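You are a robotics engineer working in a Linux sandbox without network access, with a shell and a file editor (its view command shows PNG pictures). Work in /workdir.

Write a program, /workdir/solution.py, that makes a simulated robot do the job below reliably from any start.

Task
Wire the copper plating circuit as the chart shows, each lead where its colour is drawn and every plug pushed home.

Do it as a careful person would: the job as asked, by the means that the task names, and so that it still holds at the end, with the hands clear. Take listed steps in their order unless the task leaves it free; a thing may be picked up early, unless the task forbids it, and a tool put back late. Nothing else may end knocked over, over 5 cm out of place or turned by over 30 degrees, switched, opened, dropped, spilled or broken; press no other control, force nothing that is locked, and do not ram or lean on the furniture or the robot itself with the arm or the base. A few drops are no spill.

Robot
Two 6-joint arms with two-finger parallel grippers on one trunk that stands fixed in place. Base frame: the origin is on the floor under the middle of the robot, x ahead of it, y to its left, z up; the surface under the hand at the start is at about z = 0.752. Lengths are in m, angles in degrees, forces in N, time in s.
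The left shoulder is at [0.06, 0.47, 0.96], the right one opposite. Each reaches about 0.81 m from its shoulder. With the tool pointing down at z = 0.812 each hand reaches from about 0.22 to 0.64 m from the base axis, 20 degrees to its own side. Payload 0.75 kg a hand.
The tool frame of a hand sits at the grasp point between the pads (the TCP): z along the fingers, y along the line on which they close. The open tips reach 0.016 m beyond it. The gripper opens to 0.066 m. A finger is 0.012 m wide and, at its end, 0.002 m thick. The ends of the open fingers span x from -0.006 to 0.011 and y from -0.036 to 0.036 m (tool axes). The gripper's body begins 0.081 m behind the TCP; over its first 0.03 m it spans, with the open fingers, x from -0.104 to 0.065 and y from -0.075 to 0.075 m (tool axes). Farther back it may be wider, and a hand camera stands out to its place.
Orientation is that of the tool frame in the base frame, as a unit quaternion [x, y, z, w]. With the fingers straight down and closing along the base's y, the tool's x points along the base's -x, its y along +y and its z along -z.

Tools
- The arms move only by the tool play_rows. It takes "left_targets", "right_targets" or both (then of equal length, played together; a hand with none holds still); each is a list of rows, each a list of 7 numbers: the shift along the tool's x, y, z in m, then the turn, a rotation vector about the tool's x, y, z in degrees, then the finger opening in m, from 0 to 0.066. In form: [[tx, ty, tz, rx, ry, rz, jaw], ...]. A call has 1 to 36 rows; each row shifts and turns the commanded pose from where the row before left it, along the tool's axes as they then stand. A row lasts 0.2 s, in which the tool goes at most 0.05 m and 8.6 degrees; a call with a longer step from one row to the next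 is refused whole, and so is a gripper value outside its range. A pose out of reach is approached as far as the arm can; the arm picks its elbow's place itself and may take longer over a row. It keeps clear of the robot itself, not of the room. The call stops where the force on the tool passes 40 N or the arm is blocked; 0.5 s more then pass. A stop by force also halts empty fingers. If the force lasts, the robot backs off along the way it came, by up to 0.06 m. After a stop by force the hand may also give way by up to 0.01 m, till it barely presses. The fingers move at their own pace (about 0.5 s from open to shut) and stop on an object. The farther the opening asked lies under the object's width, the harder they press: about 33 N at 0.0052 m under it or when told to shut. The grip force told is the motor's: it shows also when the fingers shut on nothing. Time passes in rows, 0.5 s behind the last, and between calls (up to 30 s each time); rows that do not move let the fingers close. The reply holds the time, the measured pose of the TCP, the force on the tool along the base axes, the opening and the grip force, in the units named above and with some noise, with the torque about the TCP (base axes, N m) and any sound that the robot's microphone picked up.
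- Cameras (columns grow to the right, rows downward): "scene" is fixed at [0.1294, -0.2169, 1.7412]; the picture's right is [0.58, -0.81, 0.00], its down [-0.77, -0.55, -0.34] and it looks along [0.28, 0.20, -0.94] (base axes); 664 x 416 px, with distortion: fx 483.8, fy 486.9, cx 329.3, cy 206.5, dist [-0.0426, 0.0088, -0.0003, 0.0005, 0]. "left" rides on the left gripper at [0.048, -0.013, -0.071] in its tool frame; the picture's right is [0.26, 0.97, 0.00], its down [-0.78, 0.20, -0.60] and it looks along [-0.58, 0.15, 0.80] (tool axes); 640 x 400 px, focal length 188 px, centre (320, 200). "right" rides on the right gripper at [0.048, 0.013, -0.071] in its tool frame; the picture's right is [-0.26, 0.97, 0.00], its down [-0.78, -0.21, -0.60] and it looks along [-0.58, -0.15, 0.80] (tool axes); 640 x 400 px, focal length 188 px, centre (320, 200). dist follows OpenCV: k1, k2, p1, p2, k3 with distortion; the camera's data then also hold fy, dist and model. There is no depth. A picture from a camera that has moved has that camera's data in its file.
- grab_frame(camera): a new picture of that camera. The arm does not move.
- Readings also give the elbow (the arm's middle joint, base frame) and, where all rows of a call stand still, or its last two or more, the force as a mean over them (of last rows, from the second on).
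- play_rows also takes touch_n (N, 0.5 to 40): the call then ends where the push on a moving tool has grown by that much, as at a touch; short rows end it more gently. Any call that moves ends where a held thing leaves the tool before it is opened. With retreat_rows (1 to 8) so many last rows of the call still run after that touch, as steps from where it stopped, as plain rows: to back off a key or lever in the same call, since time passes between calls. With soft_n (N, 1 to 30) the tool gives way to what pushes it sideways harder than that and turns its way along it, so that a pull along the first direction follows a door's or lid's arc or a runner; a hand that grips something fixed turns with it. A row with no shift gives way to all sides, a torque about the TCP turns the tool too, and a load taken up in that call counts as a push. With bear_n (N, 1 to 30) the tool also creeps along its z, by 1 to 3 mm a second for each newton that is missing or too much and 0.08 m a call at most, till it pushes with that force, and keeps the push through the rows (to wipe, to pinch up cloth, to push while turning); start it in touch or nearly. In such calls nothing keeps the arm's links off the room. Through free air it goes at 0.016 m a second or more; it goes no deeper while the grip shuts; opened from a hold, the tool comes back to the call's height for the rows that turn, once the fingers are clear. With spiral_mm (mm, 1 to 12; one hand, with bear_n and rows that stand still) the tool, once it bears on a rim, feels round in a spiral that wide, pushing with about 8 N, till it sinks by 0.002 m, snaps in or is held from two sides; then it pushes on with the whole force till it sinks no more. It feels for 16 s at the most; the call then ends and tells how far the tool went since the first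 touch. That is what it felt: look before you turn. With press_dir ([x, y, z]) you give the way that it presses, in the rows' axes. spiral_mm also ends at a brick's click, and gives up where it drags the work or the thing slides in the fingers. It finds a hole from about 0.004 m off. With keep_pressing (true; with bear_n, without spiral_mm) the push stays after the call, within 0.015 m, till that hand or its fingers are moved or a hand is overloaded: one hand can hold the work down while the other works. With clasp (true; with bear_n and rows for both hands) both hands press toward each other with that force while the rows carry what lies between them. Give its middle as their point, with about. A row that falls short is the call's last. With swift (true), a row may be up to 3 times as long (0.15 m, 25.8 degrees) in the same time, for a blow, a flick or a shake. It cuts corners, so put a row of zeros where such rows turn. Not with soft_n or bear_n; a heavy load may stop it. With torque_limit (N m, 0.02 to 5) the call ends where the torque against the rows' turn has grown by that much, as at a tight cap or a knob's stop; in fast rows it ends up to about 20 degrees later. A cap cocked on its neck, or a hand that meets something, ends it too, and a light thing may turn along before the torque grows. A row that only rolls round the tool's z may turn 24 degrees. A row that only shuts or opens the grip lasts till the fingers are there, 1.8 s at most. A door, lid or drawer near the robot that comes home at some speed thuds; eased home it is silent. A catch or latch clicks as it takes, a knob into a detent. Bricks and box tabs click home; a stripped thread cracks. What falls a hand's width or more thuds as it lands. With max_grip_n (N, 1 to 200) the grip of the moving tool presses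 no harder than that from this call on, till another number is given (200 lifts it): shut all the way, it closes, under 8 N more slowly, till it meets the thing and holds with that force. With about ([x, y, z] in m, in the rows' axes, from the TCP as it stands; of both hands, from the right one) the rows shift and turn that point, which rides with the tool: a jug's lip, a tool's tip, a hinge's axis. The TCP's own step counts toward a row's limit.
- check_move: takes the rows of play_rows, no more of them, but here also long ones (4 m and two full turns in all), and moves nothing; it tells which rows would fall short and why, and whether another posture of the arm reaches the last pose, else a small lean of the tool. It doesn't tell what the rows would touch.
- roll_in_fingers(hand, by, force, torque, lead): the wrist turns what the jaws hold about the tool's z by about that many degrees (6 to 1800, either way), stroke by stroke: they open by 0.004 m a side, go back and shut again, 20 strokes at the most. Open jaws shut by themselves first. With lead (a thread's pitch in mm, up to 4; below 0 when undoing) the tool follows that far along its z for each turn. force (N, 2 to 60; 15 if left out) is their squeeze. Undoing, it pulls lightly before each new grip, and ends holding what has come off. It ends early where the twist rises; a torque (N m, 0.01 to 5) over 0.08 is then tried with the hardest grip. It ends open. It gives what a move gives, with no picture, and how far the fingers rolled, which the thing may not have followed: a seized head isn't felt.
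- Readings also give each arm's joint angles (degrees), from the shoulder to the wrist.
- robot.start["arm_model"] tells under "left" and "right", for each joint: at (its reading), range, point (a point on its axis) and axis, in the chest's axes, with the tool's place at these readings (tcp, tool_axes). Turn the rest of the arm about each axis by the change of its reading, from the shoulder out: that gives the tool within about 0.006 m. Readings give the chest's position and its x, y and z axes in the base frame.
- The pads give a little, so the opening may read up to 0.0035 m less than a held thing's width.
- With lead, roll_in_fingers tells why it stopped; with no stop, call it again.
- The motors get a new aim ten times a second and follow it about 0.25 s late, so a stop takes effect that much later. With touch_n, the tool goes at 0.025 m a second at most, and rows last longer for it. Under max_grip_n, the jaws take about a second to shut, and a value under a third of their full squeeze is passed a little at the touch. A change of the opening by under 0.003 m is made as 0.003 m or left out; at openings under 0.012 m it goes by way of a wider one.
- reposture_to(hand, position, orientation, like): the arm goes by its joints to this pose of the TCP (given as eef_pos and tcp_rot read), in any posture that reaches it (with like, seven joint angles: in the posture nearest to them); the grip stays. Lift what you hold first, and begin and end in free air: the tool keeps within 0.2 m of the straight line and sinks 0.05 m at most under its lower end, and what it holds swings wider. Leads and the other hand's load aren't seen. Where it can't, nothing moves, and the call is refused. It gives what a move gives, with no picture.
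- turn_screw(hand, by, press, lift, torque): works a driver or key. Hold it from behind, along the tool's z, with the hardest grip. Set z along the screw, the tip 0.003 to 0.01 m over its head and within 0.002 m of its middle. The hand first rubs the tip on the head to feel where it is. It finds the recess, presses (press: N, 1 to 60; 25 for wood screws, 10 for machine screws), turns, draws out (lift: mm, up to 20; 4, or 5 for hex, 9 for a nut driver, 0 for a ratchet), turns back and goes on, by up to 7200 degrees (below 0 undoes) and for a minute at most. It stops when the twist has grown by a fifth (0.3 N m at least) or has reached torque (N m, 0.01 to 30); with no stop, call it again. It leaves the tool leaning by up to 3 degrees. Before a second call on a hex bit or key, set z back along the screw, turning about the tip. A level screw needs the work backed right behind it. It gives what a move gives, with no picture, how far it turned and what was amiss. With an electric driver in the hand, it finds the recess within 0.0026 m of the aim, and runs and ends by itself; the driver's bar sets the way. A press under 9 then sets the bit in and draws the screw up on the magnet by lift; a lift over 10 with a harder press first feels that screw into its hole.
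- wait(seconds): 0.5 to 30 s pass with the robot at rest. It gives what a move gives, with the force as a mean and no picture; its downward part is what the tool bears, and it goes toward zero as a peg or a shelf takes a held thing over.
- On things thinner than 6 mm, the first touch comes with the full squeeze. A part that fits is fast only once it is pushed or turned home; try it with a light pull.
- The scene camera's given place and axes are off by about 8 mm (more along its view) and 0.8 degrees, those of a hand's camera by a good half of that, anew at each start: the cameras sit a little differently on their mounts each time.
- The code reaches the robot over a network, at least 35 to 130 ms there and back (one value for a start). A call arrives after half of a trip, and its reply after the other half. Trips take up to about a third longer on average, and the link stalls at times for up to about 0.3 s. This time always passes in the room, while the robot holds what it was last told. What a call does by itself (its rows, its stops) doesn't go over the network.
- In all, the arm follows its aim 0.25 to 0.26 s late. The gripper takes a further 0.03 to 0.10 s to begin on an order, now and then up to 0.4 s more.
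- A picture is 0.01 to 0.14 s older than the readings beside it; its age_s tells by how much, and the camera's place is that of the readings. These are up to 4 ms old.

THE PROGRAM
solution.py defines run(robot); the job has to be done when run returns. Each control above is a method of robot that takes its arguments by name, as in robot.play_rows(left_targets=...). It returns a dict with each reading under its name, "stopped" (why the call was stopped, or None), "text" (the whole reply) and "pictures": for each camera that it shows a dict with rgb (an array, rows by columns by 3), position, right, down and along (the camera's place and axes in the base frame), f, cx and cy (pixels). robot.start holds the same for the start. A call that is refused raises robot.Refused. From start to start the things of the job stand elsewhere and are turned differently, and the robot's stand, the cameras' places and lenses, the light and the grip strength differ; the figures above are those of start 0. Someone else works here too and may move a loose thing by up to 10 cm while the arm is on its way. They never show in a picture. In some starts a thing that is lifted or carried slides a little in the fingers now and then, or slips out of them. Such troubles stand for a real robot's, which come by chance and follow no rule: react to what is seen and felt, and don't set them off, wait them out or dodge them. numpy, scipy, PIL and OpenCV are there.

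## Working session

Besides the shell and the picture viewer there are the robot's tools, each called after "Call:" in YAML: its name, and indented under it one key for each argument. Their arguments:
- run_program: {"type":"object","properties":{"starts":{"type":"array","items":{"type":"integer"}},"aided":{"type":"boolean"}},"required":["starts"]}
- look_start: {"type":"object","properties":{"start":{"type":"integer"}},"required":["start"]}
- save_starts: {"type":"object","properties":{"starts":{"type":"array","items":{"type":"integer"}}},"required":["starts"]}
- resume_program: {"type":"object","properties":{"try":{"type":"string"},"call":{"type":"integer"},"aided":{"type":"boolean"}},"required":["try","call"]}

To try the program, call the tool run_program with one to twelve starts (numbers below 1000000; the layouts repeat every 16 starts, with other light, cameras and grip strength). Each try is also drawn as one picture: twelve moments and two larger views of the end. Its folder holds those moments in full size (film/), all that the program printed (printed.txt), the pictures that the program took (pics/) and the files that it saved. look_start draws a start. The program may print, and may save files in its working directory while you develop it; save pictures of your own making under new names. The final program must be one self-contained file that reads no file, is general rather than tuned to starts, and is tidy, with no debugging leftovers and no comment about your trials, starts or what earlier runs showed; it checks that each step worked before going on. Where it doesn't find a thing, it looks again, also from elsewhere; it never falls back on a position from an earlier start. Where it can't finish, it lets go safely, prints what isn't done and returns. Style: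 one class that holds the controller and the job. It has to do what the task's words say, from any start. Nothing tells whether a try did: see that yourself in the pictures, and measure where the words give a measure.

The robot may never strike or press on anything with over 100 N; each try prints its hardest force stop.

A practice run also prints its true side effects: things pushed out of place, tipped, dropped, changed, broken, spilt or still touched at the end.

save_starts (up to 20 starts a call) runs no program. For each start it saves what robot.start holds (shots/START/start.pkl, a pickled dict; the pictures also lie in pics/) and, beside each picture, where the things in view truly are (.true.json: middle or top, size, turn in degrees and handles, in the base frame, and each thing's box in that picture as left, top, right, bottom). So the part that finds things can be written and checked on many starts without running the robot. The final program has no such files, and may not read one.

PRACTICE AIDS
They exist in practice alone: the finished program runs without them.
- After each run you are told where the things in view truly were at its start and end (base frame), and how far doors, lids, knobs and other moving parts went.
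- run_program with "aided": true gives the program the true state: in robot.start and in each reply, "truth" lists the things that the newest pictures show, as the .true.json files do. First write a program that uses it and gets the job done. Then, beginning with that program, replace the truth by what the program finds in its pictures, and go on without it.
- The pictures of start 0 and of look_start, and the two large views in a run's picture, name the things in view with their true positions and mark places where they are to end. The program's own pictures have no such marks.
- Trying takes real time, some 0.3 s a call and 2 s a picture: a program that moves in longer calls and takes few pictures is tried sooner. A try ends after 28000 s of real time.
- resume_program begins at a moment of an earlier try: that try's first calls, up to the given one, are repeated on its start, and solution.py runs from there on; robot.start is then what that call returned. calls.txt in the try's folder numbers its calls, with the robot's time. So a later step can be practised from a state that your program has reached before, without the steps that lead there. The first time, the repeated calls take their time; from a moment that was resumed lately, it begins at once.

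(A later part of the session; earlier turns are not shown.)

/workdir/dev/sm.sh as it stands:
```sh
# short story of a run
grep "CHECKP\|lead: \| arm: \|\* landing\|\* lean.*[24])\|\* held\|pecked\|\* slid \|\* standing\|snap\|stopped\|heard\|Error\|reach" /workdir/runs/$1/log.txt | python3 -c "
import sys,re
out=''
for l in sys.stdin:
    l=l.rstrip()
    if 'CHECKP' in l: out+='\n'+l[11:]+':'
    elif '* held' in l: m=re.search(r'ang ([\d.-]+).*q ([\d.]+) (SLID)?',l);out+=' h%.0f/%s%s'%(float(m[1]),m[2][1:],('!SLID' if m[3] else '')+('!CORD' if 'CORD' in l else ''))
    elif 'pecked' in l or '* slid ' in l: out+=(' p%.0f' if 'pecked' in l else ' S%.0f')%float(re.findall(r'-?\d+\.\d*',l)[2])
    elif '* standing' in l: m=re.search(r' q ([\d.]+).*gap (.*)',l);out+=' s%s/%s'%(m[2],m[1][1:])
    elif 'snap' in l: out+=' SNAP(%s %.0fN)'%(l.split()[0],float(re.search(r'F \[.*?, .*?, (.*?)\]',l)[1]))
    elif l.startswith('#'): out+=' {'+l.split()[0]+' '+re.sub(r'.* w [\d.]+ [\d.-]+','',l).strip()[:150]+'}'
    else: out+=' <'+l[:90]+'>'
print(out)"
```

```bash
cd /workdir; cat dev/src/e_job*
```

```text
# ---------------------------------------------------------------- the robot and the job

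BOARD_GUESS = np.array([0.44, 0.0, 0.74])
# Spread of the unknowns of an arm: the board's pose, then each joint's offset and its change with the joint's angle.
MODEL_SPREAD = np.r_[0.03, 0.035, 0.008, 0.012, 0.012, 0.04, [2.5] * 6, [0.012] * 6]
VIEW_SPREAD = np.array([1.5 * MM] * 3 + [0.005] * 3)
# By how much friction keeps each joint behind its command when it goes up and when it goes down.
LAG_RISING = np.array([-0.15, -0.7, -0.4, -0.2, -0.15, -0.2])
LAG_FALLING = np.array([0.15, 1.8, 0.4, 0.2, 0.25, 0.2])
# What a degree of each joint counts against a small move: joints with a long lever and much friction are spared.
RELUCTANCE = np.array([30, 0.3, 3, 0.3, 0.3, 0.3]) * MM
# Degrees by which each joint gives per newton metre.
COMPLIANCE = np.array([0.2, 0.25, 0.2, 0.55, 0.33, 0.6])
TRAVEL_HEIGHT, HANGING_HEIGHT, MOST_FORCE, MOST_PUSHES = 0.2, 0.52, 37, 6
# By how much a socket seems farther from the camera than it is, beside a held plug of each colour.
FAR_SIGHT = dict(red=1.3 * MM, yellow=1.0 * MM, blue=1.5 * MM, black=0.5 * MM)
# From where the left hand looks for plugs, and mirrored the right one: x, y, z and the tool's pitch.
LOOKOUTS = ((-0.02, 0.26, 0.17, -20), (0.03, 0.3, 0.17, -5), (-0.1, 0.34, 0.15, -20), (-0.04, 0.08, 0.22, -10),
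            (0.06, 0.1, 0.22, 0), (-0.13, 0.1, 0.2, -15))


class Wiring:
    def __init__(self, robot):
        self.robot, self.reading = robot, robot.start
        self.arms = [SimpleNamespace(hand=hand, command=self.read_tool(hand), jaw=WIDE, mount=nominal_mount(hand),
                                     board=pose(np.eye(3), BOARD_GUESS), errors=np.zeros(18), covariance=np.eye(18),
                                     held=None, survey=None) for hand in SIDE]
        self.leads = [SimpleNamespace(colour=colour, sockets=sockets, seen=None, misses=[], troubles=0, astray=False,
                                      stopover=None, landing=None) for colour, sockets in CHART.items()]
        self.standing, self.home, self.stuck = set(), set(), set()
        self.pushes = dict.fromkeys(SOCKETS, 0)
        self.failures = (RuntimeError, ValueError, IndexError, cv2.error, robot.Refused)

    # ---- where the arms truly are

    def read_tool(self, hand):
        return pose(Rotation.from_quat(self.reading[hand + '_tcp_rot']).as_matrix(), self.reading[hand + '_eef_pos'])

    def joints(self, arm):
        return inverse(arm.hand, self.read_tool(arm.hand))

    def width(self, arm):
        return self.reading[arm.hand + '_gripper_width']

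    @staticmethod
    def calibration(arm, q, errors):
        """The board's pose in the base frame, and what has to be added to the joint readings q."""
        errors, s = errors * MODEL_SPREAD, SIDE[arm.hand]
        return arm.board @ twist(errors[:6]), errors[6:12] + errors[12:] * (q - [-45 * s, 25, 90, 0, 70, -45 * s])

    def tool_at(self, arm, q, errors=None):
        board, offsets = self.calibration(arm, q, arm.errors if errors is None else errors)
        return inv(board) @ forward(arm.hand, q + offsets)

    def tool(self, arm):
        return self.tool_at(arm, self.joints(arm))

    def joints_for(self, arm, tool):
        q = inverse(arm.hand, self.calibration(arm, np.zeros(6), arm.errors)[0] @ tool)
        return q - self.calibration(arm, q, arm.errors)[1]

    def predict_camera(self, arm):
        """The camera's pose by the arm's model, its slopes over the model's unknowns, and its covariance."""
        q = self.joints(arm)
        camera = self.tool_at(arm, q) @ arm.mount
        slopes = np.stack([untwist(inv(camera) @ self.tool_at(arm, q, arm.errors + step) @ arm.mount) * 1e3
                           for step in np.eye(18) * 1e-3], 1)
        return camera, slopes, slopes @ arm.covariance @ slopes.T + np.diag(VIEW_SPREAD ** 2)

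    def place_view(self, arm, view, learn=True):
        """Gives a view its camera pose; where it shows the board, the arm's model learns from it."""
        view.camera, slopes, covariance = self.predict_camera(arm)
        fit = view.fit = fit_board(view, view.camera, np.linalg.cholesky(covariance))
        view.anchored = (fit is not None and fit.surprise < 30
                         and fit.quality > 0.24 + 0.02 * min(fit.surprise, 6) - 0.05 * view.glare)
        if view.anchored:
            view.camera = view.camera @ twist(fit.twist)
            if learn:
                gain = arm.covariance @ slopes.T @ inv(covariance)
                arm.errors = arm.errors + gain @ fit.twist
                arm.covariance = arm.covariance - gain @ (covariance - fit.covariance) @ gain.T
        view.light = table_colour(view)
        return view

    def look(self, arm):
        view = make_view(self.robot.grab_frame(camera=arm.hand)['pictures'][arm.hand])
        mask_fingers(view, arm.mount, self.width(arm))
        return self.place_view(arm, view)

    def find_board(self, arm, picture):
        """Finds the camera's mount and the board in a picture, with nothing known of them; tells whether it did."""
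        view = make_view(picture)
        arm.mount, _, quality = fit_mount(view, arm.hand, self.width(arm))
        mask_fingers(view, arm.mount, self.width(arm))
        scores = {}
        for y in np.arange(-0.24, 0.17, 0.08):
            arm.board = pose(np.eye(3), BOARD_GUESS + [0, y, 0])
            if self.place_view(arm, view, learn=False).anchored and view.fit.quality > 0.35:
                scores[y] = view.fit.score
        arm.board = pose(np.eye(3), BOARD_GUESS + [0, max(scores, key=scores.get, default=0), 0])
        self.note('board', arm.hand, quality, scores)
        return bool(scores) and quality > 0.45 and self.place_view(arm, view).anchored

    # ---- moving

    def play(self, arm, commands, **options):
        """Sends the arm through commanded poses in the base frame."""
        for first in range(0, len(commands), 36):
            part = [arm.command, *commands[first:first + 36]]
            steps = [untwist(inv(before) @ after) for before, after in zip(part, part[1:])]
            rows = [[*map(float, step[:3]), *map(float, np.degrees(step[3:])), float(arm.jaw)] for step in steps]
            self.reading = self.robot.play_rows(**{arm.hand + '_targets': rows}, **options)
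            arm.command = part[-1]
            if arm.held and 'snap' in self.reading['text']:
                self.home.add(min(arm.held.lead.sockets, key=lambda name: norm(SOCKETS[name] - self.tip(arm))))
            if why := self.hindrance(arm):
                self.start_afresh(arm)
                raise RuntimeError(f'the {arm.hand} arm was stopped: {why}')

    def hindrance(self, arm):
        """Why the last move fell short or should not go on, or None."""
        if 'out of reach' in self.reading['text']:
            return 'out of reach'
        if norm(self.reading[arm.hand + '_ft_force']) > MOST_FORCE:
            return 'it met something'
        return self.reading['stopped']

    def start_afresh(self, arm):
        """Makes the commanded pose the measured one; the robot shifts its command when it is stopped or strained."""
        arm.command, reading = self.read_tool(arm.hand), self.reading
        if 'commanded pose is now the measured one' not in reading['text']:
            self.reading = self.robot.reposture_to(
                hand=arm.hand, position=reading[arm.hand + '_eef_pos'], orientation=reading[arm.hand + '_tcp_rot'],
                like=reading[arm.hand + '_joint angles'])

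    def play_joints(self, arm, path, rest=0):
        commands = [arm.command]
        for q in path:
            last, step = commands[-1], untwist(inv(commands[-1]) @ forward(arm.hand, q))
            count = int(max(norm(step[:3]) / 0.045, np.degrees(norm(step[3:])) / 8.2)) + 1
            commands += [last @ twist(step * (i + 1) / count) for i in range(count)]
        self.play(arm, commands[1:] + commands[-1:] * rest)

    def move(self, arm, *tools, speed=0.16, rest=0):
        """Moves the true tool through poses along straight lines, leading each joint by its friction."""
        q = self.joints(arm)
        here, path = self.tool_at(arm, q), [q]
        for tool in tools:
            start, end = path[-1], self.joints_for(arm, tool)
            count = int(max(norm(tool[:3, 3] - here[:3, 3]) / (0.2 * speed), np.abs(end - start).max() / 5.5)) + 1
            for share in (np.arange(count) + 1) / count:
                turned = self.tool_at(arm, start + (end - start) * share)[:3, :3]
                path.append(self.joints_for(arm, pose(turned, here[:3, 3] + (tool[:3, 3] - here[:3, 3]) * share)))
            here = tool
        lag, led = np.clip(q - inverse(arm.hand, arm.command), LAG_RISING - 0.4, LAG_FALLING + 0.4), []
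        for before, after in zip(path, path[1:]):
            change = after - before
            full = np.where(change > 0, np.minimum(lag, LAG_RISING), np.maximum(lag, LAG_FALLING))
            lag = lag + (full - lag) * np.minimum(np.abs(change) / 0.25, 1)
            led.append(after - lag)
        self.play_joints(arm, led, rest)

    def settle(self, arm, tool, tolerance, tries=3):
        for _ in range(tries):
            if norm((self.tool(arm) - tool)[:2, 3]) > tolerance:
                self.move(arm, tool, rest=1)

    def relax(self, arm):
        """Takes the load off the hand where it stands."""
        self.play_joints(arm, [self.joints(arm) - (LAG_RISING + LAG_FALLING) / 2], rest=1)

    def set_jaw(self, arm, width, force=200):
        arm.jaw = width
        self.play(arm, [arm.command] * 4, max_grip_n=force)

    def travel(self, arm, goal, height=TRAVEL_HEIGHT):
        """Swings the arm by its joints to a pose, climbing steeply to a safe height in between."""
        start, first, last = self.tool(arm), self.joints(arm), self.joints_for(arm, goal)
        count = int(np.abs(last - first).max() / 5) + 2
        tools = []
        for share in np.arange(1, count) / count:
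            q = first + (last - first) * share
            here = self.tool_at(arm, q)[:3, 3]
            floor = min(height, *(end[2, 3] + 2 * norm(here[:2] - end[:2, 3]) for end in (start, goal)))
            while self.tool_at(arm, q)[2, 3] < floor:
                q[1] -= 0.3
            tools.append(self.tool_at(arm, q))
        self.move(arm, *tools, goal, rest=1)

    def park(self, arm):
        goal = pose(pointing(0, 0), [-0.1, 0.36 * SIDE[arm.hand], 0.28])
        if norm(self.tool(arm)[:3, 3] - goal[:3, 3]) > 0.02:
            self.travel(arm, goal)

    def take_turn(self, arm):
        for other in self.arms:
            if other is not arm:
                self.park(other)

    # ---- planning

    def comfort(self, arm, tool, jaw, push=0, but=None):
        """How well a pose, the way down to it and a push from there suit an arm: below zero if they do not."""
        margin = min(joint_margin(self.joints_for(arm, shifted(tool, z * UP))) for z in (0, 0.06)) - 2 - 5 * push
        if margin < 0:
            return margin
        points = hand_points(arm.hand, jaw)
        room = clearance(apply(tool, points), self.standing - {but}) - 4 * MM
        trunk = (apply(forward(arm.hand, self.joints_for(arm, tool)), points)[:, ::2] - TRUNK).max(1).min()
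        low, *others = sorted(np.minimum([margin / 12, room / (8 * MM), (trunk - 0.008 - 0.01 * push) / 0.025], 1))
        return low if low < 0 else low + 0.15 * sum(others)

    def plan_pick(self, arm, plug):
        """The cost of the best lean with which the arm can take a lying plug, and that lean; or None."""
        return next((pick for pick in LEANS if self.comfort(arm, grasp(plug.frame, *pick[1]), PICK_JAW) >= 0), None)

    def plan_socket(self, arm, grip, name, near=None):
        """The best heading of the hand for a plug in a socket, within 15 degrees of `near` if given; or None."""
        scores = {yaw: self.comfort(arm, upright_frame(SOCKETS[name], yaw) @ inv(grip), RELEASE_JAW, 1, name)
                  for yaw in range(-70, 71, 5) if near is None or abs(yaw - near) <= 15}
        fitting = [yaw for yaw in scores if scores[yaw] >= 0]
        return max(fitting, key=lambda yaw: scores[yaw] - abs(yaw) / 200, default=None)

    def reaches(self, arm, name, angle=BEST_ANGLE + 3):
        return self.plan_socket(arm, grip_frame(angle), name) is not None

    @staticmethod
    def distance(arm, name):
        return norm(apply(arm.board, SOCKETS[name]) - shoulder(arm.hand))

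    def plan_rest(self, arm, near):
        """A bare spot on the table near a place, from which the held plug can be taken with the best grip."""
        side, taken, landing = SIDE[arm.hand], arm.held.lead.seen, arm.held.lead.landing
        spots = np.mgrid[-0.16:0.041:0.02, 0.21:0.371:0.02, -20:51:10].reshape(3, -1).T * [1, side, side]
        frames = [plug_frame(np.array([x, y, RADIUS]), turn('z', yaw) @ [-1, 0, 0]) for x, y, yaw in spots]
        cost = (norm(spots[:, :2] - near[:2], axis=1) + 1.2 * MM * np.abs(spots[:, 2] - 10 * side)
                + 2 * clutter(arm.survey, plug_mask(arm.survey, taken), frames, (-55, 20), 24))
        if landing is not None:
            cost += 4 * np.maximum(0.06 - np.abs(spots[:, 1] - landing[1]), 0)
        for height, frame in ((height, frames[i]) for height in (0, 0.03) for i in np.argsort(cost)):
            if (self.comfort(arm, grasp(frame, BEST_ANGLE), CLOSE_JAW) > 0.6
                    and self.comfort(arm, shifted(frame, height * UP) @ inv(arm.held.frame), PICK_JAW) >= 0):
                return shifted(frame, height * UP)
        raise RuntimeError('there is no place to lay the plug down')

    @staticmethod
    def plan_landing(arm):
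        """A bare place beside the board for the plug at the other end of the held lead."""
        side = SIDE[arm.hand]
        spots = np.mgrid[-0.11:0.011:0.01, 0.22:0.341:0.01, :1].reshape(3, -1).T * [1, side, 0]
        covered = clutter(arm.survey, lead_mask(arm.survey, arm.held.lead.colour),
                          [plug_frame(spot, np.array([-1.0, 0, 0])) for spot in spots], (-60, 30), 32)
        return spots[(norm(spots - [-0.07, 0.25 * side, 0], axis=1) + 1.5 * covered).argmin()]

    def easy_pose(self, arm, place):
        """The steepest tool pose at a place high up that leaves the joints some room."""
        side = SIDE[arm.hand]
        tools = [pose(pointing(-yaw * side, pitch), place) for pitch in range(30, 81, 5) for yaw in (10, 25, 40)]
        return max(tools, key=lambda tool: min(joint_margin(self.joints_for(arm, tool)), 15))

    # ---- finding and picking up

    def look_out(self, arm, x, y, z, pitch):
        self.take_turn(arm)
        arm.jaw, tool = WIDE, pose(pointing(0, pitch), [x, y * SIDE[arm.hand], z])
        while self.joints_for(arm, tool)[2] < JOINT_LOW[2] + 15:
            tool = shifted(tool, [-0.01, 0.01 * SIDE[arm.hand], 0])
        self.travel(arm, tool)
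        view = self.look(arm)
        if y > 0.2:
            arm.survey = view
< truncated lines 273-506 >
...6) * 0.01])
        slopes = 100 * np.array([np.r_[apply(tool - here, point), 0.05 * untwist(tool @ inv(here))[3:]]
                                 for tool in others]).T
        change = np.linalg.pinv(np.r_[slopes, np.diag(RELUCTANCE)])[:, :3] @ (goal - self.tip(arm))
        self.move(arm, self.tool_at(arm, q + change), speed=0.01)

    def bear_down(self, arm, line, stride, sunk, tilt=(0, 0, 0), way=1):
        """One step of a push (way 1) or pull (way -1) along the vertical through a tool pose; gives how far it went.

        The command follows the hand by what it went in the step before and spends the rest of the stride on force.
        With a tilt, a rotation vector, the plug is also rocked about its pin.
        """
        q, tool, point = self.joints(arm), self.tool(arm), apply(arm.held.frame, [PIN, 0, 0])
        level = shifted(line, (tool[2, 3] - line[2, 3]) * UP)
        pivot = pose(np.eye(3), apply(level, point) + 5 * MM * UP)
        level = pivot @ twist(np.r_[0, 0, 0, tilt]) @ inv(pivot) @ level
        aligned = self.joints_for(arm, level)
        sink = (self.joints_for(arm, shifted(level, -MM * UP)) - aligned) / MM
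        lever = np.array([apply(forward(arm.hand, q + step) - forward(arm.hand, q), point)[2]
                          for step in np.eye(6) * 0.01]) * 100
        bend = -COMPLIANCE * lever / (COMPLIANCE @ lever ** 2)
        self.play_joints(arm, [inverse(arm.hand, arm.command) + way * (sink * sunk + bend * (stride - sunk))
                               + (0.8 if np.any(tilt) else 0.5) * (aligned - q)])
        self.note('press', self.tip(arm) - min(SOCKETS.values(), key=lambda p: norm(p - self.tip(arm))), np.degrees(untwist(self.tool(arm) @ inv(line))[3:]))
        return np.clip(way * (tool[2, 3] - self.tool(arm)[2, 3]), 0, 5 * MM)

    def load(self, arm):
        return self.reading[arm.hand + '_ft_force'][2]

    def press(self, arm, line, floor, force):
        """Pushes the plug straight down till its tip is at the floor or it rests with that force."""
        sunk = 0
        for _ in range(15):
            sunk = self.bear_down(arm, line, 3.5 * MM, sunk)
            if self.tip(arm)[2] < floor or (self.load(arm) > force and sunk < 0.5 * MM):
                return

    def rock(self, arm, name, way, level):
        """Works the plug down (way 1) or up its socket to a level or till it snaps in, rocking it where it binds."""
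        line, sunk, rocks = self.tool(arm), 0, 0
        while rocks < 18 and way * (self.tip(arm)[2] - level) > 0 and name not in self.home:
            force, binding = (min(15 + rocks, 25), 11) if way > 0 else (11, 5)
            tilt = sway(line, rocks, min(1.4 + 0.12 * rocks, 3) if way > 0 else 2.5)
            stride = np.clip(force - way * self.load(arm), -2, 4) * 1.5 * MM
            sunk = self.bear_down(arm, line, stride + sunk / 2, sunk, tilt, way)
            rocks += rocks > 0 or way * self.load(arm) > binding

    def sight_hole(self, arm, socket):
        """The place for the tip at which the last look at the held plug puts the hole."""
        view = arm.held.scene
        eye, tip = view.camera[:3, 3], apply(view.camera @ inv(arm.mount) @ arm.held.frame, [PIN, 0, 0])
        hole = eye + unit(find_rings(view, socket) - eye) * (norm(socket - eye) - FAR_SIGHT[arm.held.lead.colour])
        self.note('sighted', False, self.tip(arm) + hole - tip - socket)
        return np.r_[(self.tip(arm) + hole - tip)[:2], socket[2]]

    def peck(self, arm, aim, yaw):
        """Sets the tip down at a place, presses lightly and rocks it; tells whether it sank into a hole."""
        self.move(arm, *(self.over(arm, aim + height * MM * UP, yaw) for height in (10, 7)), speed=0.03)
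        for height in (3.5, 0.3):
            self.guide_tip(arm, aim + height * MM * UP)
        self.note('peck', aim - min(SOCKETS.values(), key=lambda p: norm(p - aim)), self.tip(arm) - aim)
        floor = aim[2] - 4.5 * MM
        self.press(arm, self.tool(arm), floor, 7.5)
        line, sunk = self.tool(arm), 0
        for rocks in range(1, 9):
            if self.tip(arm)[2] > floor and (rocks < 5 or sunk > 0.4 * MM):
                stride = np.clip(10 - self.load(arm), -2, 3) * MM
                sunk = self.bear_down(arm, line, stride + sunk, sunk, sway(line, rocks, 1.4))
        self.note('pecked', self.tip(arm) - min(SOCKETS.values(), key=lambda p: norm(p - aim)))
        return self.tip(arm)[2] <= floor

    def find_hole(self, arm, socket, yaw):
        """Sets the tip down, each time where the hole is most likely to be; tells whether it sank in."""
        along = unit((self.tip(arm) - (self.tool(arm) @ arm.mount)[:3, 3]) * [1, 1, 0])
        sightings, misses = [], []
        for _ in range(5):
            sightings.append(self.sight_hole(arm, socket))
            if misses:
                self.move(arm, shifted(self.tool(arm), 14 * MM * UP), speed=0.05, rest=1)
            if self.peck(arm, likeliest_spot(np.median(sightings[-3:], 0), along, misses), yaw):
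                return True
            arm.held.views = []
            if self.measure_grip(arm):
                sightings, misses = [], []
            misses.append(self.tip(arm))
        return False

    def come_down(self, arm, name, beyond):
        """Brings the held plug close over a socket, coming down that far beyond it; gives the hand's heading."""
        arm.held.views, yaw = [], None
        for ahead, height in ((beyond, 45 * MM), (beyond, 24 * MM), (0, 12 * MM)):
            before, yaw = yaw, self.plan_socket(arm, arm.held.frame, name, yaw)
            if yaw is None:
                raise RuntimeError(f'the grip on the plug does not suit {name}')
            above = self.over(arm, SOCKETS[name] + height * UP, yaw)
            tool = shifted(above, turn('z', yaw) @ [ahead, 0, 0])
            tool = tool if self.comfort(arm, tool, HELD_WIDTH) >= 0 else above
            self.travel(arm, tool, TRAVEL_HEIGHT if before is None else 0)
            self.measure_grip(arm)
        return yaw

    def sweep(self, arm, name, yaw):
        """Draws the tip close over a socket to push a cord off it, another way after each push that has failed."""
        for heading in np.roll([180, 0, 90, 270], 1 - self.pushes[name]):
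            way = turn('z', heading) @ [MM, 0, 0]
            stroke = [self.over(arm, SOCKETS[name] + along * way + height * MM * UP, yaw)
                      for along, height in ((-17, 15), (-17, 5), (-15, 1.2), (0, 1.2), (28, 1.2), (32, 20))]
            if all(self.comfort(arm, tool, HELD_WIDTH, but=name) >= 0 for tool in stroke):
                for tool in stroke:
                    self.move(arm, tool, speed=0.04)
                    self.note('sweep', self.tip(arm) - SOCKETS[name])
                return

    def stand_in(self, arm, name):
        """Carries the held plug to a socket and gets its pin into the hole, keeping cords from under it."""
        if self.pushes[name]:
            self.sweep(arm, name, self.come_down(arm, name, 0))
        for _ in range(3):
            yaw = self.come_down(arm, name, 0)
            for beyond in (0.03, -0.035, 0):
                if arm.held.snagged:
                    self.move(arm, shifted(self.tool(arm), 0.09 * UP))
                    yaw = self.come_down(arm, name, beyond)
            if self.find_hole(arm, SOCKETS[name], yaw):
                arm.held.socket = name
                self.standing.add(name)
                return
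            self.move(arm, shifted(self.tool(arm), 0.045 * UP), speed=0.06)
        raise RuntimeError(f'the pin did not find the hole of {name}')

    def let_go(self, arm):
        """Leaves the plug where it is and draws the hand back."""
        self.relax(arm)
        self.set_jaw(arm, RELEASE_JAW)
        arm.held, tool = None, self.tool(arm)
        self.move(arm, shifted(tool, -0.035 * tool[:3, 2] + 0.01 * UP), speed=0.08, rest=1)

    def push_in(self, arm, name, fully=True):
        """Pushes the plug down its socket, lets go and looks whether it is home.

        A plug that stays proud after it has snapped in, or after several pushes, is stuck on something such as a cord.
        """
        colour, depth = arm.held.lead.colour, 2 * PIN if fully and is_firm(arm.held.frame) else 7 * MM
        self.rock(arm, name, 1, SOCKETS[name][2] - depth)
        self.let_go(arm)
        plug = fit_standing(self.look(arm), colour, SOCKETS[name])
        self.note('standing', name in self.home, plug)
        self.pushes[name] += depth > PIN
        if plug.sure and not plug.proud:
            self.home.add(name)
        elif plug.sure and (name in self.home or self.pushes[name] > 1):
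            self.home.discard(name)
            self.stuck.add(name)

    # ---- the job

    def unfinished(self, lead):
        """A lead's sockets in which no plug is home, but for those where pushing has proved useless."""
        return [name for name in lead.sockets
                if name not in self.standing or (name not in self.home and self.pushes[name] < MOST_PUSHES)]

    def fetch(self, lead, empty):
        """Gets hold of a plug for an empty socket. A plug that cannot be got is fished out by the lead's other end."""
        placed = [name for name in lead.sockets if name in self.standing]
        arm = None if placed and lead.troubles >= 3 else self.find_plug(lead, empty)
        if arm:
            lead.misses.append(lead.seen.place)
            self.pick_up(arm, lead)
            lead.misses.pop()
        elif placed:
            lead.troubles, lead.astray = 0, True
            arm = self.unplug(lead, placed + empty)
        else:
            lead.misses = []
            raise RuntimeError('no plug was found within reach')
        return arm

    def next_step(self, lead):
        """Gets one of a lead's plugs a step nearer to home.

        The first plug goes to the socket that is farther from its arm. Where that is too far, it stops over in the
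        nearer one, and the other arm takes it on from there.
        """
        empty = [name for name in lead.sockets if name not in self.standing]
        loose = [name for name in self.unfinished(lead) if name in self.standing]
        if lead.stopover in loose and empty and lead.troubles < 2:
            arm, name = self.unplug(lead, loose + empty), empty[0]
            lead.stopover = None
        elif loose and loose[0] in self.stuck:
            self.stuck.remove(loose[0])
            arm, name = self.unplug(lead, loose[:1]), loose[0]
            self.move(arm, shifted(self.tool(arm), 0.07 * UP))
        elif loose:
            return self.push_in(self.regrip(lead, loose[:1], (40, 47, 54)), loose[0])
        else:
            arm = self.fetch(lead, empty)
            empty = sorted(set(lead.sockets) - self.standing, key=lambda name: -self.distance(arm, name))
            name = self.suit_grip(arm, [name for name in empty if self.reaches(arm, name)])
            others = [other.colour for other in self.leads if other is not lead and self.unfinished(other)]
            if len(empty) == 2 and (lead.astray or touching(arm.survey, lead.colour, others) > 45):
                self.hang_out(arm)
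            lead.stopover = name if name != empty[0] else None
        self.stand_in(arm, name)
        self.push_in(arm, name, fully=name != lead.stopover)

    def put_back(self, arm):
        if arm.held and not self.holds(arm):
            arm.held.lead.astray = True
        elif arm.held and not arm.held.socket:
            self.move(arm, shifted(self.tool(arm), 0.03 * UP), speed=0.05)
            self.lower(arm, shifted(self.plan_rest(arm, arm.held.lead.seen.place), 2 * MM * UP))

    def draw_back(self, arm):
        if arm.jaw < RELEASE_JAW:
            self.let_go(arm)
        if self.tool(arm)[2, 3] < 0.12:
            self.move(arm, shifted(self.tool(arm), 0.04 * UP), speed=0.08, rest=1)
            self.start_afresh(arm)

    def attempt(self, step, subject, name):
        """Takes a step; tells whether it worked, and prints why if it did not."""
        try:
            step(subject)
            return True
        except self.failures as trouble:
            print(f'{name}: {trouble}')
            return False

    def wire_lead(self, lead):
        """Works on a lead till it is done or troublesome. After a trouble, a carried plug goes back onto the table."""
        failures = 0
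        for _ in range(12):
            if not self.unfinished(lead) or failures > 4:
                return
            if self.attempt(self.next_step, lead, f'{lead.colour} lead'):
                lead.troubles = 0
            else:
                lead.troubles, failures = lead.troubles + 1, failures + 1
                for arm in self.arms:
                    for step in (self.put_back, self.draw_back):
                        self.attempt(step, arm, f'{arm.hand} arm')

    def get_bearings(self, arm):
        picture = self.robot.start['pictures'][arm.hand]
        for x, y in ((-0.1, 0.05), (-0.1, -0.1), (-0.02, 0.15), (-0.15, 0.1), (-0.02, -0.05)):
            if self.find_board(arm, picture):
                return
            self.take_turn(arm)
            self.travel(arm, pose(pointing(0, 0), [x, y * SIDE[arm.hand], 0.28]))
            picture = self.robot.grab_frame(camera=arm.hand)['pictures'][arm.hand]
        raise RuntimeError('the board was not found')

    def survey(self, arm):
        view = self.look_out(arm, *LOOKOUTS[0])
        for lead in self.leads:
            lead.seen = next(iter(find_plugs(view, lead.colour)), lead.seen)

    def inspect(self, arm):
        """Looks over the board; a plug that does not seem to be home loses that mark."""
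        self.take_turn(arm)
        arm.jaw = WIDE
        self.travel(arm, pose(pointing(0, 30), [-0.15, 0.08 * SIDE[arm.hand], 0.18]), 0.25)
        view = self.look(arm)
        for lead in self.leads:
            for name in set(lead.sockets) & self.home:
                plug = fit_standing(view, lead.colour, SOCKETS[name])
                self.note('inspect', name, plug)
                if view.anchored and plug.shown > 0.95 and (plug.quality < 0.2 or (plug.sure and plug.gap > 4.5 * MM)):
                    self.home.discard(name)

    def start(self):
        return all(self.attempt(step, arm, f'{arm.hand} arm') for step in (self.get_bearings, self.survey)
                   for arm in self.arms[::-1])

    def wire(self):
        for _ in range(4 if self.start() else 0):
            for lead in self.leads:
                self.wire_lead(lead)
            for arm in self.arms[::-1]:
                self.attempt(self.inspect, arm, f'{arm.hand} arm')
            if not any(map(self.unfinished, self.leads)):
                break
        for arm in self.arms:
            self.attempt(self.park, arm, f'{arm.hand} arm')
        missing = [name for name in SOCKETS if name not in self.home]
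        print('Not done, no plug is home in: ' + ', '.join(missing) if missing else 'All eight plugs are home.')
```

```bash
cd /workdir; sed -n 270,510p dev/src/e_job.py
```

```text
        view = self.look(arm)
        if y > 0.2:
            arm.survey = view
        return view

    def find_plug(self, lead, names):
        """Finds the handiest loose plug of a lead; gives an arm that can take it to one of these sockets, or None.

        The lead counts as astray unless its other plug is seen to lie well clear of the board.
        """
        last = lead.seen.place if lead.seen and lead.landing is None else lead.landing
        arms = sorted(self.arms, key=lambda arm: 0 if last is None else -SIDE[arm.hand] * last[1])
        takers = [arm for arm in arms if any(self.reaches(arm, name) for name in names)]
        for arm, lookout in [(arm, lookout) for arm in arms for lookout in LOOKOUTS]:
            view, choices = self.look_out(arm, *lookout), []
            plugs = [plug for plug in find_plugs(view, lead.colour)
                     if all(norm(plug.place - SOCKETS[name]) > 0.03 for name in self.standing)]
            for plug in plugs:
                misses = sum(norm(plug.place - place) < 0.02 for place in lead.misses)
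                crowd = clutter(view, plug_mask(view, plug), [plug.frame], (-30, 0), 16)[0]
                self.note('seen', plug, misses, '%.2f' % crowd)
                cost = 400 * crowd + 40 * misses + 200 * abs(plug.place[1])
                choices += [(cost + pick[0] + 100 * (taker is not arm), taker, plug)
                            for taker in takers if misses < 2 and (pick := self.plan_pick(taker, plug))]
            if choices:
                _, taker, lead.seen = min(choices, key=lambda choice: choice[0])
                lead.landing = None
                lead.astray |= all(plug is lead.seen or abs(plug.place[1]) < 0.225 for plug in plugs)
                return taker
        return None

    def sight(self, arm, colour, frame):
        """The lying plug that is at this frame or has moved a little along its cord, or None."""
        view = self.look(arm)
        plugs = [fit_lying(view, colour, frame[:3, 3], frame[:3, 0]), *find_plugs(view, colour)]
        self.note('hover', *plugs)
        moves = [norm(apply(inv(frame), plug.place) * [0.5, 1, 1]) for plug in plugs]
        scores = [(plug.likeness + plug.quality - 20 * move, plug) for plug, move in zip(plugs, moves)
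                  if plug.sure and move < 0.018 and plug.axis @ frame[:3, 0] > 0.7]
        return max(scores, key=lambda score: score[0])[1] if scores else None

    def pick_up(self, arm, lead):
        plug, arm.jaw = lead.seen, PICK_JAW
        self.take_turn(arm)
        for height in (0.07, 0.025):
            _, lean = self.plan_pick(arm, plug) or (None, None)
            if lean is None:
                raise RuntimeError('there is no room to take the plug')
            self.note('lean', lean)
            self.travel(arm, shifted(grasp(plug.frame, *lean), height * UP), 0.12)
            plug = self.sight(arm, lead.colour, plug.frame)
            if plug is None:
                raise RuntimeError('the plug is not where it was')
        arm.jaw, tool = CLOSE_JAW, grasp(plug.frame, *lean)
        self.move(arm, shifted(tool, 14 * MM * UP), speed=0.05, rest=2)
        self.settle(arm, shifted(tool, 14 * MM * UP), 2 * MM)
        self.move(arm, shifted(tool, 6 * MM * UP), speed=0.05, rest=1)
        self.move(arm, tool, speed=0.05, rest=1)
        self.take(arm, lead, plug.frame, *lean)

    def take(self, arm, lead, frame, *lean):
        """Grips and lifts the plug that lies between the fingers, following it first if its cord has shifted it."""
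        plug = self.sight(arm, lead.colour, frame)
        if plug and norm(plug.place - frame[:3, 3]) > 4 * MM:
            frame = plug.frame
            if self.comfort(arm, grasp(frame, *lean), CLOSE_JAW) > -0.3:
                self.move(arm, grasp(frame, *lean), speed=0.05, rest=1)
        self.grip(arm, lead, frame)
        self.lift(arm)

    def lift(self, arm):
        self.move(arm, shifted(self.tool(arm), 0.06 * UP), rest=1)
        self.measure_grip(arm)

    def holds(self, arm):
        return abs(self.width(arm) - HELD_WIDTH) < MM

    def grip(self, arm, lead, frame):
        """Shuts the fingers on a plug, which they centre and line up."""
        frame = inv(self.tool(arm)) @ frame
        self.note('aside', frame[1, 3:])
        self.set_jaw(arm, 0)
        if not self.holds(arm):
            raise RuntimeError('the fingers did not get the plug')
        frame = plug_frame(frame[:3, 3] * [1, 0, 1], unit(frame[:3, 0] * [1, 0, 1]), SIDEWAYS)
        arm.held = SimpleNamespace(lead=lead, frame=frame, views=[], socket=None)
        self.note('expected', arm.held)

    def measure_grip(self, arm):
        """Looks where the plug sits in the fingers; tells whether it has slid."""
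        if not self.holds(arm):
            raise RuntimeError('the plug has slipped out')
        held, colour, scene = arm.held, arm.held.lead.colour, self.look(arm)
        view = SimpleNamespace(**{**vars(scene), 'camera': arm.mount, 'free': np.ones_like(scene.free)})
        mask_fingers(view, arm.mount, self.width(arm), margin=0)
        held.views.append(view)
        kept = fit_held(held.views, colour, held.frame)
        fresh = max((fit_held([view], colour, frame) for frame in slid_frames(view, colour, held.frame)),
                    key=lambda plug: plug.quality)
        shift = norm(project(view, arm.mount, fresh.place) - project(view, arm.mount, kept.place))
        slid = shift > 1.6 and fresh.quality > kept.quality + (0.08 if held.views[1:] else 0.04)
        plug, held.views = (fresh, [view]) if slid else (kept, held.views)
        held.frame, held.scene = plug_frame(plug.place, plug.axis, SIDEWAYS), scene
        self.note('', setattr(held, 'quality', plug.quality))
        near = [lead.colour for lead in self.leads if lead is held.lead or self.standing & set(lead.sockets)]
        held.snagged = cord_at_pin(scene, scene.camera @ inv(arm.mount) @ held.frame, near, self.standing)
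        self.note('held', held, 'SLID' if slid else '', '%.2f %.2f' % (kept.quality, fresh.quality), 'CORD' * held.snagged)
        if plug.quality < 0.25:
            raise RuntimeError('the plug is not to be seen in the fingers')
        return slid

    def lower(self, arm, frame):
        """Brings the held plug down onto the table."""
        tool = frame @ inv(arm.held.frame)
        self.travel(arm, shifted(tool, 0.05 * UP), 0.07 if self.tool(arm)[2, 3] < 0.1 else TRAVEL_HEIGHT)
        for height in (8 * MM, 0):
            self.move(arm, shifted(tool, height * UP), speed=0.06, rest=1)
        if self.load(arm) > 10:
            self.relax(arm)

    def pivot(self, arm, frame):
        """Lets the plug that rests at this frame turn in a light grip while the hand leans to the best angle."""
        grip = grip_frame(BEST_ANGLE - 2) @ pose(np.eye(3), [-grip_shift(arm.held.frame), 0, 0])
        self.set_jaw(arm, 0, force=3)
        self.move(arm, shifted(frame @ inv(grip), -MM * UP), rest=1)
        self.set_jaw(arm, 0)
        arm.held.frame, arm.held.views = pivoted(grip, 3), []
        self.lift(arm)

    def take_anew(self, arm, frame):
        """Leaves the plug at this frame, leans the hand with the fingers just clear of it, and takes it again."""
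        lead, arm.held = arm.held.lead, None
        self.set_jaw(arm, CLOSE_JAW - 2 * MM)
        self.move(arm, grasp(frame, BEST_ANGLE), rest=1)
        self.take(arm, lead, frame, BEST_ANGLE)

    def mend_grip(self, arm, near, first):
        """Rests the plug near a place and betters the grip, at first without letting go if only its angle is wrong.

        Gives a place for another try, farther the way that the cord has pushed or pulled the plug.
        """
        frame, grip = self.plan_rest(arm, near), arm.held.frame
        self.lower(arm, frame)
        if first and frame[2, 3] < 2 * RADIUS and is_firm(grip) and grip_shift(grip) > -3.5 * MM:
            self.pivot(arm, frame)
        else:
            self.take_anew(arm, frame)
        return frame[:3, 3] - 5 * frame[:3, 0] * grip_shift(arm.held.frame)

    def suit_grip(self, arm, names):
        """Mends the grip till it suits the first of these sockets, else another one; gives that socket."""
        near = arm.held.lead.seen.place
        for mends in range(4):
            if mends:
                near = self.mend_grip(arm, near, mends == 1)
            frame = arm.held.frame
            grips = [frame] if mends else [frame, pivoted(frame, 3)]
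            for name in names if mends else names[:1]:
                if (grip_angle(frame) < MOST_ANGLE + 2 * mends and is_firm(frame, min(1 + mends, 2) * MM)
                        and all(self.plan_socket(arm, grip, name) is not None for grip in grips)):
                    return name
        raise RuntimeError('no grip on the plug suits its socket')

    def hang_out(self, arm):
        """Lifts the held plug till its lead hangs clear of all else, and lays the other plug beside the board."""
        side, lead = SIDE[arm.hand], arm.held.lead
        lead.landing = spot = self.plan_landing(arm)
        self.note('landing', spot)
        x, y, _ = self.tool(arm)[:3, 3]
        way_up = [x / 2, (y + 0.26 * side) / 2, 0.27], [0.03, 0.26 * side, 0.4], [0.01, 0.26 * side, HANGING_HEIGHT]
        self.move(arm, *(self.easy_pose(arm, place) for place in way_up), rest=2)
        spot = spot - 0.05 * unit(self.easy_pose(arm, spot + HANGING_HEIGHT * UP)[:3, 2] * [1, 1, 0])
        self.move(arm, self.easy_pose(arm, spot + HANGING_HEIGHT * UP), speed=0.08, rest=8)
        self.move(arm, *(self.easy_pose(arm, spot + [ahead, 0, z])
                         for ahead, z in ((0, 0.45), (0.02, 0.4), (0.08, 0.34), (0.13, 0.27))), speed=0.08)
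        lead.astray, lead.misses = False, []

    def regrip(self, lead, names, angles):
        """Takes hold of the plug that stands in the first of these sockets, with an arm that reaches them all."""
        arms = sorted(self.arms, key=lambda arm: sum(self.distance(arm, name) for name in names))
        for arm, angle in [(arm, angle) for angle in angles for arm in arms]:
            if all(self.reaches(arm, name, angle) for name in names):
                break
        else:
            raise RuntimeError('no arm reaches ' + ' and '.join(names))
        self.take_turn(arm)
        name, grip = names[0], grip_frame(angle)
        arm.jaw, yaw = PICK_JAW, self.plan_socket(arm, grip, name)
        tool = upright_frame(SOCKETS[name] + 8 * MM * UP, yaw) @ inv(grip)
        for back, up in ((0.04, 0.04), (0.03, 0.005)):
            self.travel(arm, shifted(tool, up * UP - back * tool[:3, 2]))
            plug = fit_standing(self.look(arm), lead.colour, SOCKETS[name])
            self.note('standing', plug)
        if not plug.sure:
            self.vacate(name)
            lead.astray = True
            raise RuntimeError(f'the plug is no longer in {name}')
        tool = upright_frame(plug.place, yaw) @ inv(grip)
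        self.move(arm, tool, speed=0.05, rest=1)
        self.settle(arm, tool, 1.5 * MM)
        self.grip(arm, lead, plug.frame)
        arm.held.socket = name
        return arm

    def vacate(self, name):
        self.standing.discard(name)
        self.home.discard(name)

    def unplug(self, lead, names):
        """Draws the plug out of the first of these sockets, with an arm that reaches them all."""
        arm = self.regrip(lead, names, (52, 45))
        name, top = names[0], SOCKETS[names[0]][2]
        self.home.discard(name)
        if self.tip(arm)[2] < top - 11 * MM:
            self.rock(arm, name, -1, top - 8 * MM)
        self.move(arm, shifted(self.tool(arm), (top + 0.035 - self.tip(arm)[2]) * UP), speed=0.04, rest=1)
        if self.tip(arm)[2] < top:
            raise RuntimeError(f'the plug did not come out of {name}')
        self.measure_grip(arm)
        self.vacate(name)
        arm.held.socket = None
        return arm

    # ---- plugging in

    def tip(self, arm):
        return apply(self.tool(arm) @ arm.held.frame, [PIN, 0, 0])

    @staticmethod
    def over(arm, tip, yaw):
        """The tool pose that holds the plug upright with its tip at a point."""
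        return upright_frame(tip + PIN * UP, yaw) @ inv(arm.held.frame)

    def guide_tip(self, arm, goal):
        """Makes a small move of the tip, mostly from the wrist, where friction spoils it least."""
        q, point = self.joints(arm), apply(arm.held.frame, [PIN, 0, 0])
        here, *others = (self.tool_at(arm, q + step) for step in np.r_[np.zeros((1, 6)), np.eye(6) * 0.01])
        slopes = 100 * np.array([np.r_[apply(tool - here, point), 0.05 * untwist(tool @ inv(here))[3:]]
                                 for tool in others]).T
        change = np.linalg.pinv(np.r_[slopes, np.diag(RELUCTANCE)])[:, :3] @ (goal - self.tip(arm))
        self.move(arm, self.tool_at(arm, q + change), speed=0.01)
```

```bash
cd /workdir; sh dev/sm.sh 054_start209; sh dev/sm.sh 055_start202; cat dev/head_res.py; cat dev/dbg.py; cat dev/mont.py
```

```text
red 78: h81/.61 h59/.59 h59/.52 h60/.51 h61/.49 p0 h61/.44 p0 h61/.50 p0 h62/.48 p0 h62/.45 p0 h62/.45 h62/.55 h62/.51 h63/.48 p1 h64/.49 p1 h64/.50 p0 h63/.50 p1 h63/.50 p1 h63/.49 h63/.54 h66/.55 h68/.54 p-5 SNAP(#260 20N) s0.7~0.8/.61

red 429: s3.5~3.0/.59 s3.1~2.8/.66 {#441 ['heard: pop']} h54/.51 h56/.54 h55/.51!CORD h56/.53 h57/.46 h57/.53 h56/.56 p0 h57/.50 p0 h57/.44 p-5 SNAP(#506 30N) s2.9~2.8/.66
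red 510: s3.4~3.0/.60 s3.4~2.9/.61 {#523 ['heard: pop']} h58/.56 h59/.54 h60/.54 h60/.54 h60/.59 h59/.58 h59/.58!CORD h60/.57 h60/.58 h60/.58!CORD h59/.54 h59/.52!CORD h59/.53!CORD h60/.56 h58/.56 h59/.57 p-5 SNAP(#588 31N) s3.0~2.6/.61
red 592: s3.2~2.4/.59 s3.1~2.6/.60 {#602 ['heard: pop']} h53/.53 h54/.54 h54/.58 h54/.59 h53/.56 h53/.58 h54/.58 p0 h53/.47!CORD p-5 SNAP(#643 19N) s3.5~3.7/.62
red 647: s4.1~3.7/.61 s3.4~3.6/.64 {#659 ['heard: pop']} h53/.59 h53/.58 h54/.59 h55/.61!CORD h54/.56 h55/.60 h55/.56!CORD h56/.62 h56/.57 h55/.59 p-5 s3.1~2.8/.67
red 717: s3.6~2.6/.61 s2.7~3.0/.60 h51/.54 h50/.54 h51/.58 h50/.57 h52/.52 h52/.56 h52/.57 p-5 SNAP(#758 19N) s3.6~3.3/.64
red 762: h79/.60 h58/.53 h58/.41 h59/.39 h60/.39 p0 h60/.38 p-0 h63/.40 p-0 h64/.33 p0 h64/.32 p-0 h63/.33 <red lead: the grip on the plug does not suit supply +>
red 857: h58/.56 h58/.44 h59/.57 h60/.59 p-5 SNAP(#897 14N) s0.6~0.6/.57
import sys
sys.path.insert(0, '/workdir/dev')
from dbg import *
import re
def run(robot):
    for d in sorted(glob.glob('/workdir/runs/0[3-9]*/calls.txt'))[::-1]:
        d=d[:-10]
        for l in open(d+'/calls.txt'):
            w=l.split()
            if len(w)>1 and w[0].isdigit() and w[1]=='%.1f'%robot.start['clock'] and glob.glob(d+'/state_%s.pkl'%w[0]):
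                H=[h for h in pickle.load(open(d+'/hist.pkl','rb')) if h['n']<=int(w[0])]
                if norm(np.array(H[-1]['r']['left_eef_pos'])-robot.start['left_eef_pos'])>.002: continue
                m=re.search(r'CHECKPOINT (\w+) %s\n'%w[0],open(d+'/log.txt').read())
                def go(c):
                    c.wire_lead([l for l in c.leads if l.colour==m[1]][0])
                return harness(robot,(d.split('/')[-1],int(w[0])),go)
import sys,pickle,time,glob; sys.path.insert(0,'/workdir/dev')
from job import *
np.set_printoptions(precision=1,suppress=True,linewidth=200)
def mm(v): return np.round(np.asarray(v)*1000,1)
class Tap:
    def __init__(s,robot): s.r=robot;s.start=robot.start;s.Refused=robot.Refused;s.n=0;s.pic=None
    def __getattr__(s,name):
        def call(**kw):
            s.n+=1;o=getattr(s.r,name)(**kw)
            if name=='grab_frame': s.pic=o['pictures'][kw['camera']];s.truth=o.get('truth')
            return o
        return call
class Debug(Wiring):
    verbose=True;limit=900
    def __init__(s,robot):
        super().__init__(Tap(robot));s.views=[];s.hist=[]
    def note(s,*w):
        out=[]
        for x in w:
            if isinstance(x,SimpleNamespace) and hasattr(x,'place'): x=show(x)+(' gap %.1f%s'%(x.gap*1e3,'' if x.fine is None else '~%.1f'%(x.fine*1e3)) if hasattr(x,'gap') else '')
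            elif isinstance(x,SimpleNamespace):
                a=x.frame[:3,0];x='%s %s ang %.1f lean %.1f q %.2f'%(x.lead.colour,mm(x.frame[:3,3]),np.degrees(np.arctan2(a[0],a[2])),np.degrees(a[1]),getattr(x,'quality',0))
            elif isinstance(x,np.ndarray) and not(w[0]=='press' and x is w[-1]): x=mm(x)
            out.append(x)
        if not w[0]: return
        if w[0] in('press','peck'):
            h=s.hist[-1];r=h['r'];out+=['lag',h['q']-h['qc'],'F',r[h['hand']+'_ft_force'],r[h['hand']+'_gripper_width']]
        print('  *',*out)
    def attempt(s,step,*a):
        def go(x):
            try: step(x)
            except (ValueError,IndexError): import traceback;print('Error',traceback.format_exc());raise
        return super().attempt(go,*a)
    def bear_down(s,*a,**k):
        v,s.verbose=s.verbose,False
        try: return super().bear_down(*a,**k)
        finally: s.verbose=v
    def next_step(s,colour):
        if s.robot.n>s.limit: raise KeyError('limit')
        s.checkpoint(colour.colour);return super().next_step(colour)
    def checkpoint(s,name):
        print('CHECKPOINT',name,s.robot.n)
        pickle.dump({k:v for k,v in vars(s).items() if k not in('robot','views','hist','reading','errors','failures') and not callable(v)},open('state_%d.pkl'%s.robot.n,'wb'))
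    def play(s,arm,commands,**kw):
        err=None
        try: super().play(arm,commands,**kw)
        except RuntimeError as e: err=e
        ok=err is None;h=arm.hand;r=s.reading
        s.hist.append(dict(n=s.robot.n,hand=h,command=arm.command,q=s.joints(arm),qc=inverse(h,arm.command),tool=s.tool(arm),r={k:v for k,v in r.items() if k not in('pictures','truth')}))
        extra=[l for l in r['text'].split('\n') if not l.startswith(('left_','right_','chest','clock')) and 'joints allow' not in l]
        if s.verbose or extra or not ok: print('#%d'%s.robot.n,h,len(commands),'t',r['clock'],'at',mm(s.tool(arm)[:3,3]),'lag',np.round(s.joints(arm)-inverse(h,arm.command),1),'F',r[h+'_ft_force'],'w',r[h+'_gripper_width'],r[h+'_finger_force'],kw or '',r['stopped'] or '',extra or '')
        if err: raise err
    def move(s,arm,*tools,**kw):
        ok=super().move(arm,*tools,**kw)
        if s.verbose>1: print('     miss',mm(s.tool(arm)[:3,3]-tools[-1][:3,3]),np.degrees(untwist(s.tool(arm)@inv(tools[-1]))[3:]),'q',np.round(s.joints(arm)))
        return ok
    def look(s,arm,*a,**k):
        v=super().look(arm,*a,**k);f=v.fit
        print('#%d'%s.robot.n,'look',len(s.views),arm.hand,v.anchored,f and 'q %.2f n %d s %.1f %s %s'%(f.quality,0,f.surprise,mm(f.twist[:3]),np.degrees(f.twist[3:])))
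        v.index=len(s.views);v.tool=v.camera@inv(arm.mount)
        if s.robot.truth:
            B=s.calibration(arm,np.zeros(6),arm.errors)[0][:3,3];B=np.array([.4185 if B[0]<.443 else .4685,round(B[1]/.05)*.05,.74])
            near=[t for t in s.robot.truth if 'plug' in t['name'] and norm(np.array(t['centre'])-B-v.tool[:3,3])<.09]
            print('       truth',' | '.join('%s %s yaw %d tilt %d'%(t['name'][:3],mm(np.array(t['centre'])-B),t['yaw']+90,t['tilt']) for t in near),'; tool pitch %.1f'%np.degrees(np.arccos(-v.tool[2,2])),
               ('held centre %s'%mm(apply(v.tool@arm.held.frame,[-.0115,0,0])) if arm.held else ''))
        s.views.append(dict(pic=s.robot.pic,truth=s.robot.truth,hand=arm.hand,camera=v.camera,mount=arm.mount,width=s.width(arm),call=s.robot.n,anchored=v.anchored,held=arm.held and dict(colour=arm.held.lead.colour,frame=arm.held.frame),standing=set(s.standing),model=s.tool(arm)))
        return v
    def save(s): pickle.dump(s.views,open('views.pkl','wb'));pickle.dump(s.hist,open('hist.pkl','wb'))
def restore(d):
    v=make_view(d['pic']);v.camera=d['camera'];v.tool=d['camera']@inv(d['mount']);mask_fingers(v,d['mount'],d['width']);v.light=table_colour(v);v.anchored=d['anchored'];return v
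def show(p):
    if not hasattr(p,'quality'): return str(p)
    return '%s %s yaw %.1f pitch %.1f q %.2f sh %.2f like %.2f'%(p.colour,mm(p.place),np.degrees(np.arctan2(-p.axis[1],-p.axis[0])),np.degrees(np.arcsin(p.axis[2])),p.quality,p.shown,getattr(p,'likeness',0))

def harness(robot,resume=None,go=None):
    import traceback,builtins
    out=sys.stdout;sys.stdout=open('log.txt','w');c=Debug(robot);t=time.time()
    try:
        if resume:
            vars(c).update(pickle.load(open(glob.glob('/workdir/runs/%s/state_%d.pkl'%resume)[0],'rb')));c.robot.n=resume[1];[vars(l).setdefault('landing',None) for l in c.leads];c.start=lambda:True
        (go or Debug.wire)(c)
    except Exception as e: print(traceback.format_exc());out.write('CRASH '+repr(e)[:150])
    finally:
        vars(c).pop('start',None);c.save();sys.stdout.close();sys.stdout=out
        L=open('log.txt').read().split('\n')
        print(' home %d, calls %d, clock %.0f, real %.0f'%(len(c.home),c.robot.n,c.reading['clock'],time.time()-t),[l[:70] for l in L if ' lead: ' in l or ' arm: ' in l][:5])
def midway(c,run,call):
    """puts the controller into the state of holding a plug at a look of an earlier try"""
    d=[d for d in pickle.load(open('/workdir/runs/%s/views.pkl'%run,'rb')) if d['call']==call][0]
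    H=[h for h in pickle.load(open('/workdir/runs/%s/hist.pkl'%run,'rb')) if h['n']<call]
    for a in c.arms: a.command=[h for h in H if h['hand']==a.hand][-1]['command']
    arm=[a for a in c.arms if a.hand==d['hand']][0];c.standing=set(d['standing']);c.home&=c.standing;c.robot.n=call;arm.jaw=0
    arm.held=SimpleNamespace(lead=[l for l in c.leads if l.colour==d['held']['colour']][0],frame=d['held']['frame'],views=[],socket=None)
    return arm
import sys,pickle; sys.path.insert(0,'/workdir/dev')
from dbg import *
V=pickle.load(open(sys.argv[1]+'/views.pkl','rb'));idx=eval(sys.argv[2]);crop=eval(sys.argv[3]) if len(sys.argv)>3 else (0,0,640,400,1,3)
x0,y0,x1,y1,k,n=crop
ims=[]
for i in idx:
    im=cv2.resize(V[i]['pic']['rgb'][y0:y1,x0:x1],None,fx=k,fy=k,interpolation=cv2.INTER_CUBIC);cv2.putText(im,str(i),(5,22),0,.7,(255,0,255),2);ims.append(im)
while len(ims)%n: ims.append(ims[0]*0)
cv2.imwrite('/workdir/view/a.png',np.vstack([np.hstack(ims[i:i+n]) for i in range(0,len(ims),n)])[:,:,::-1])
```

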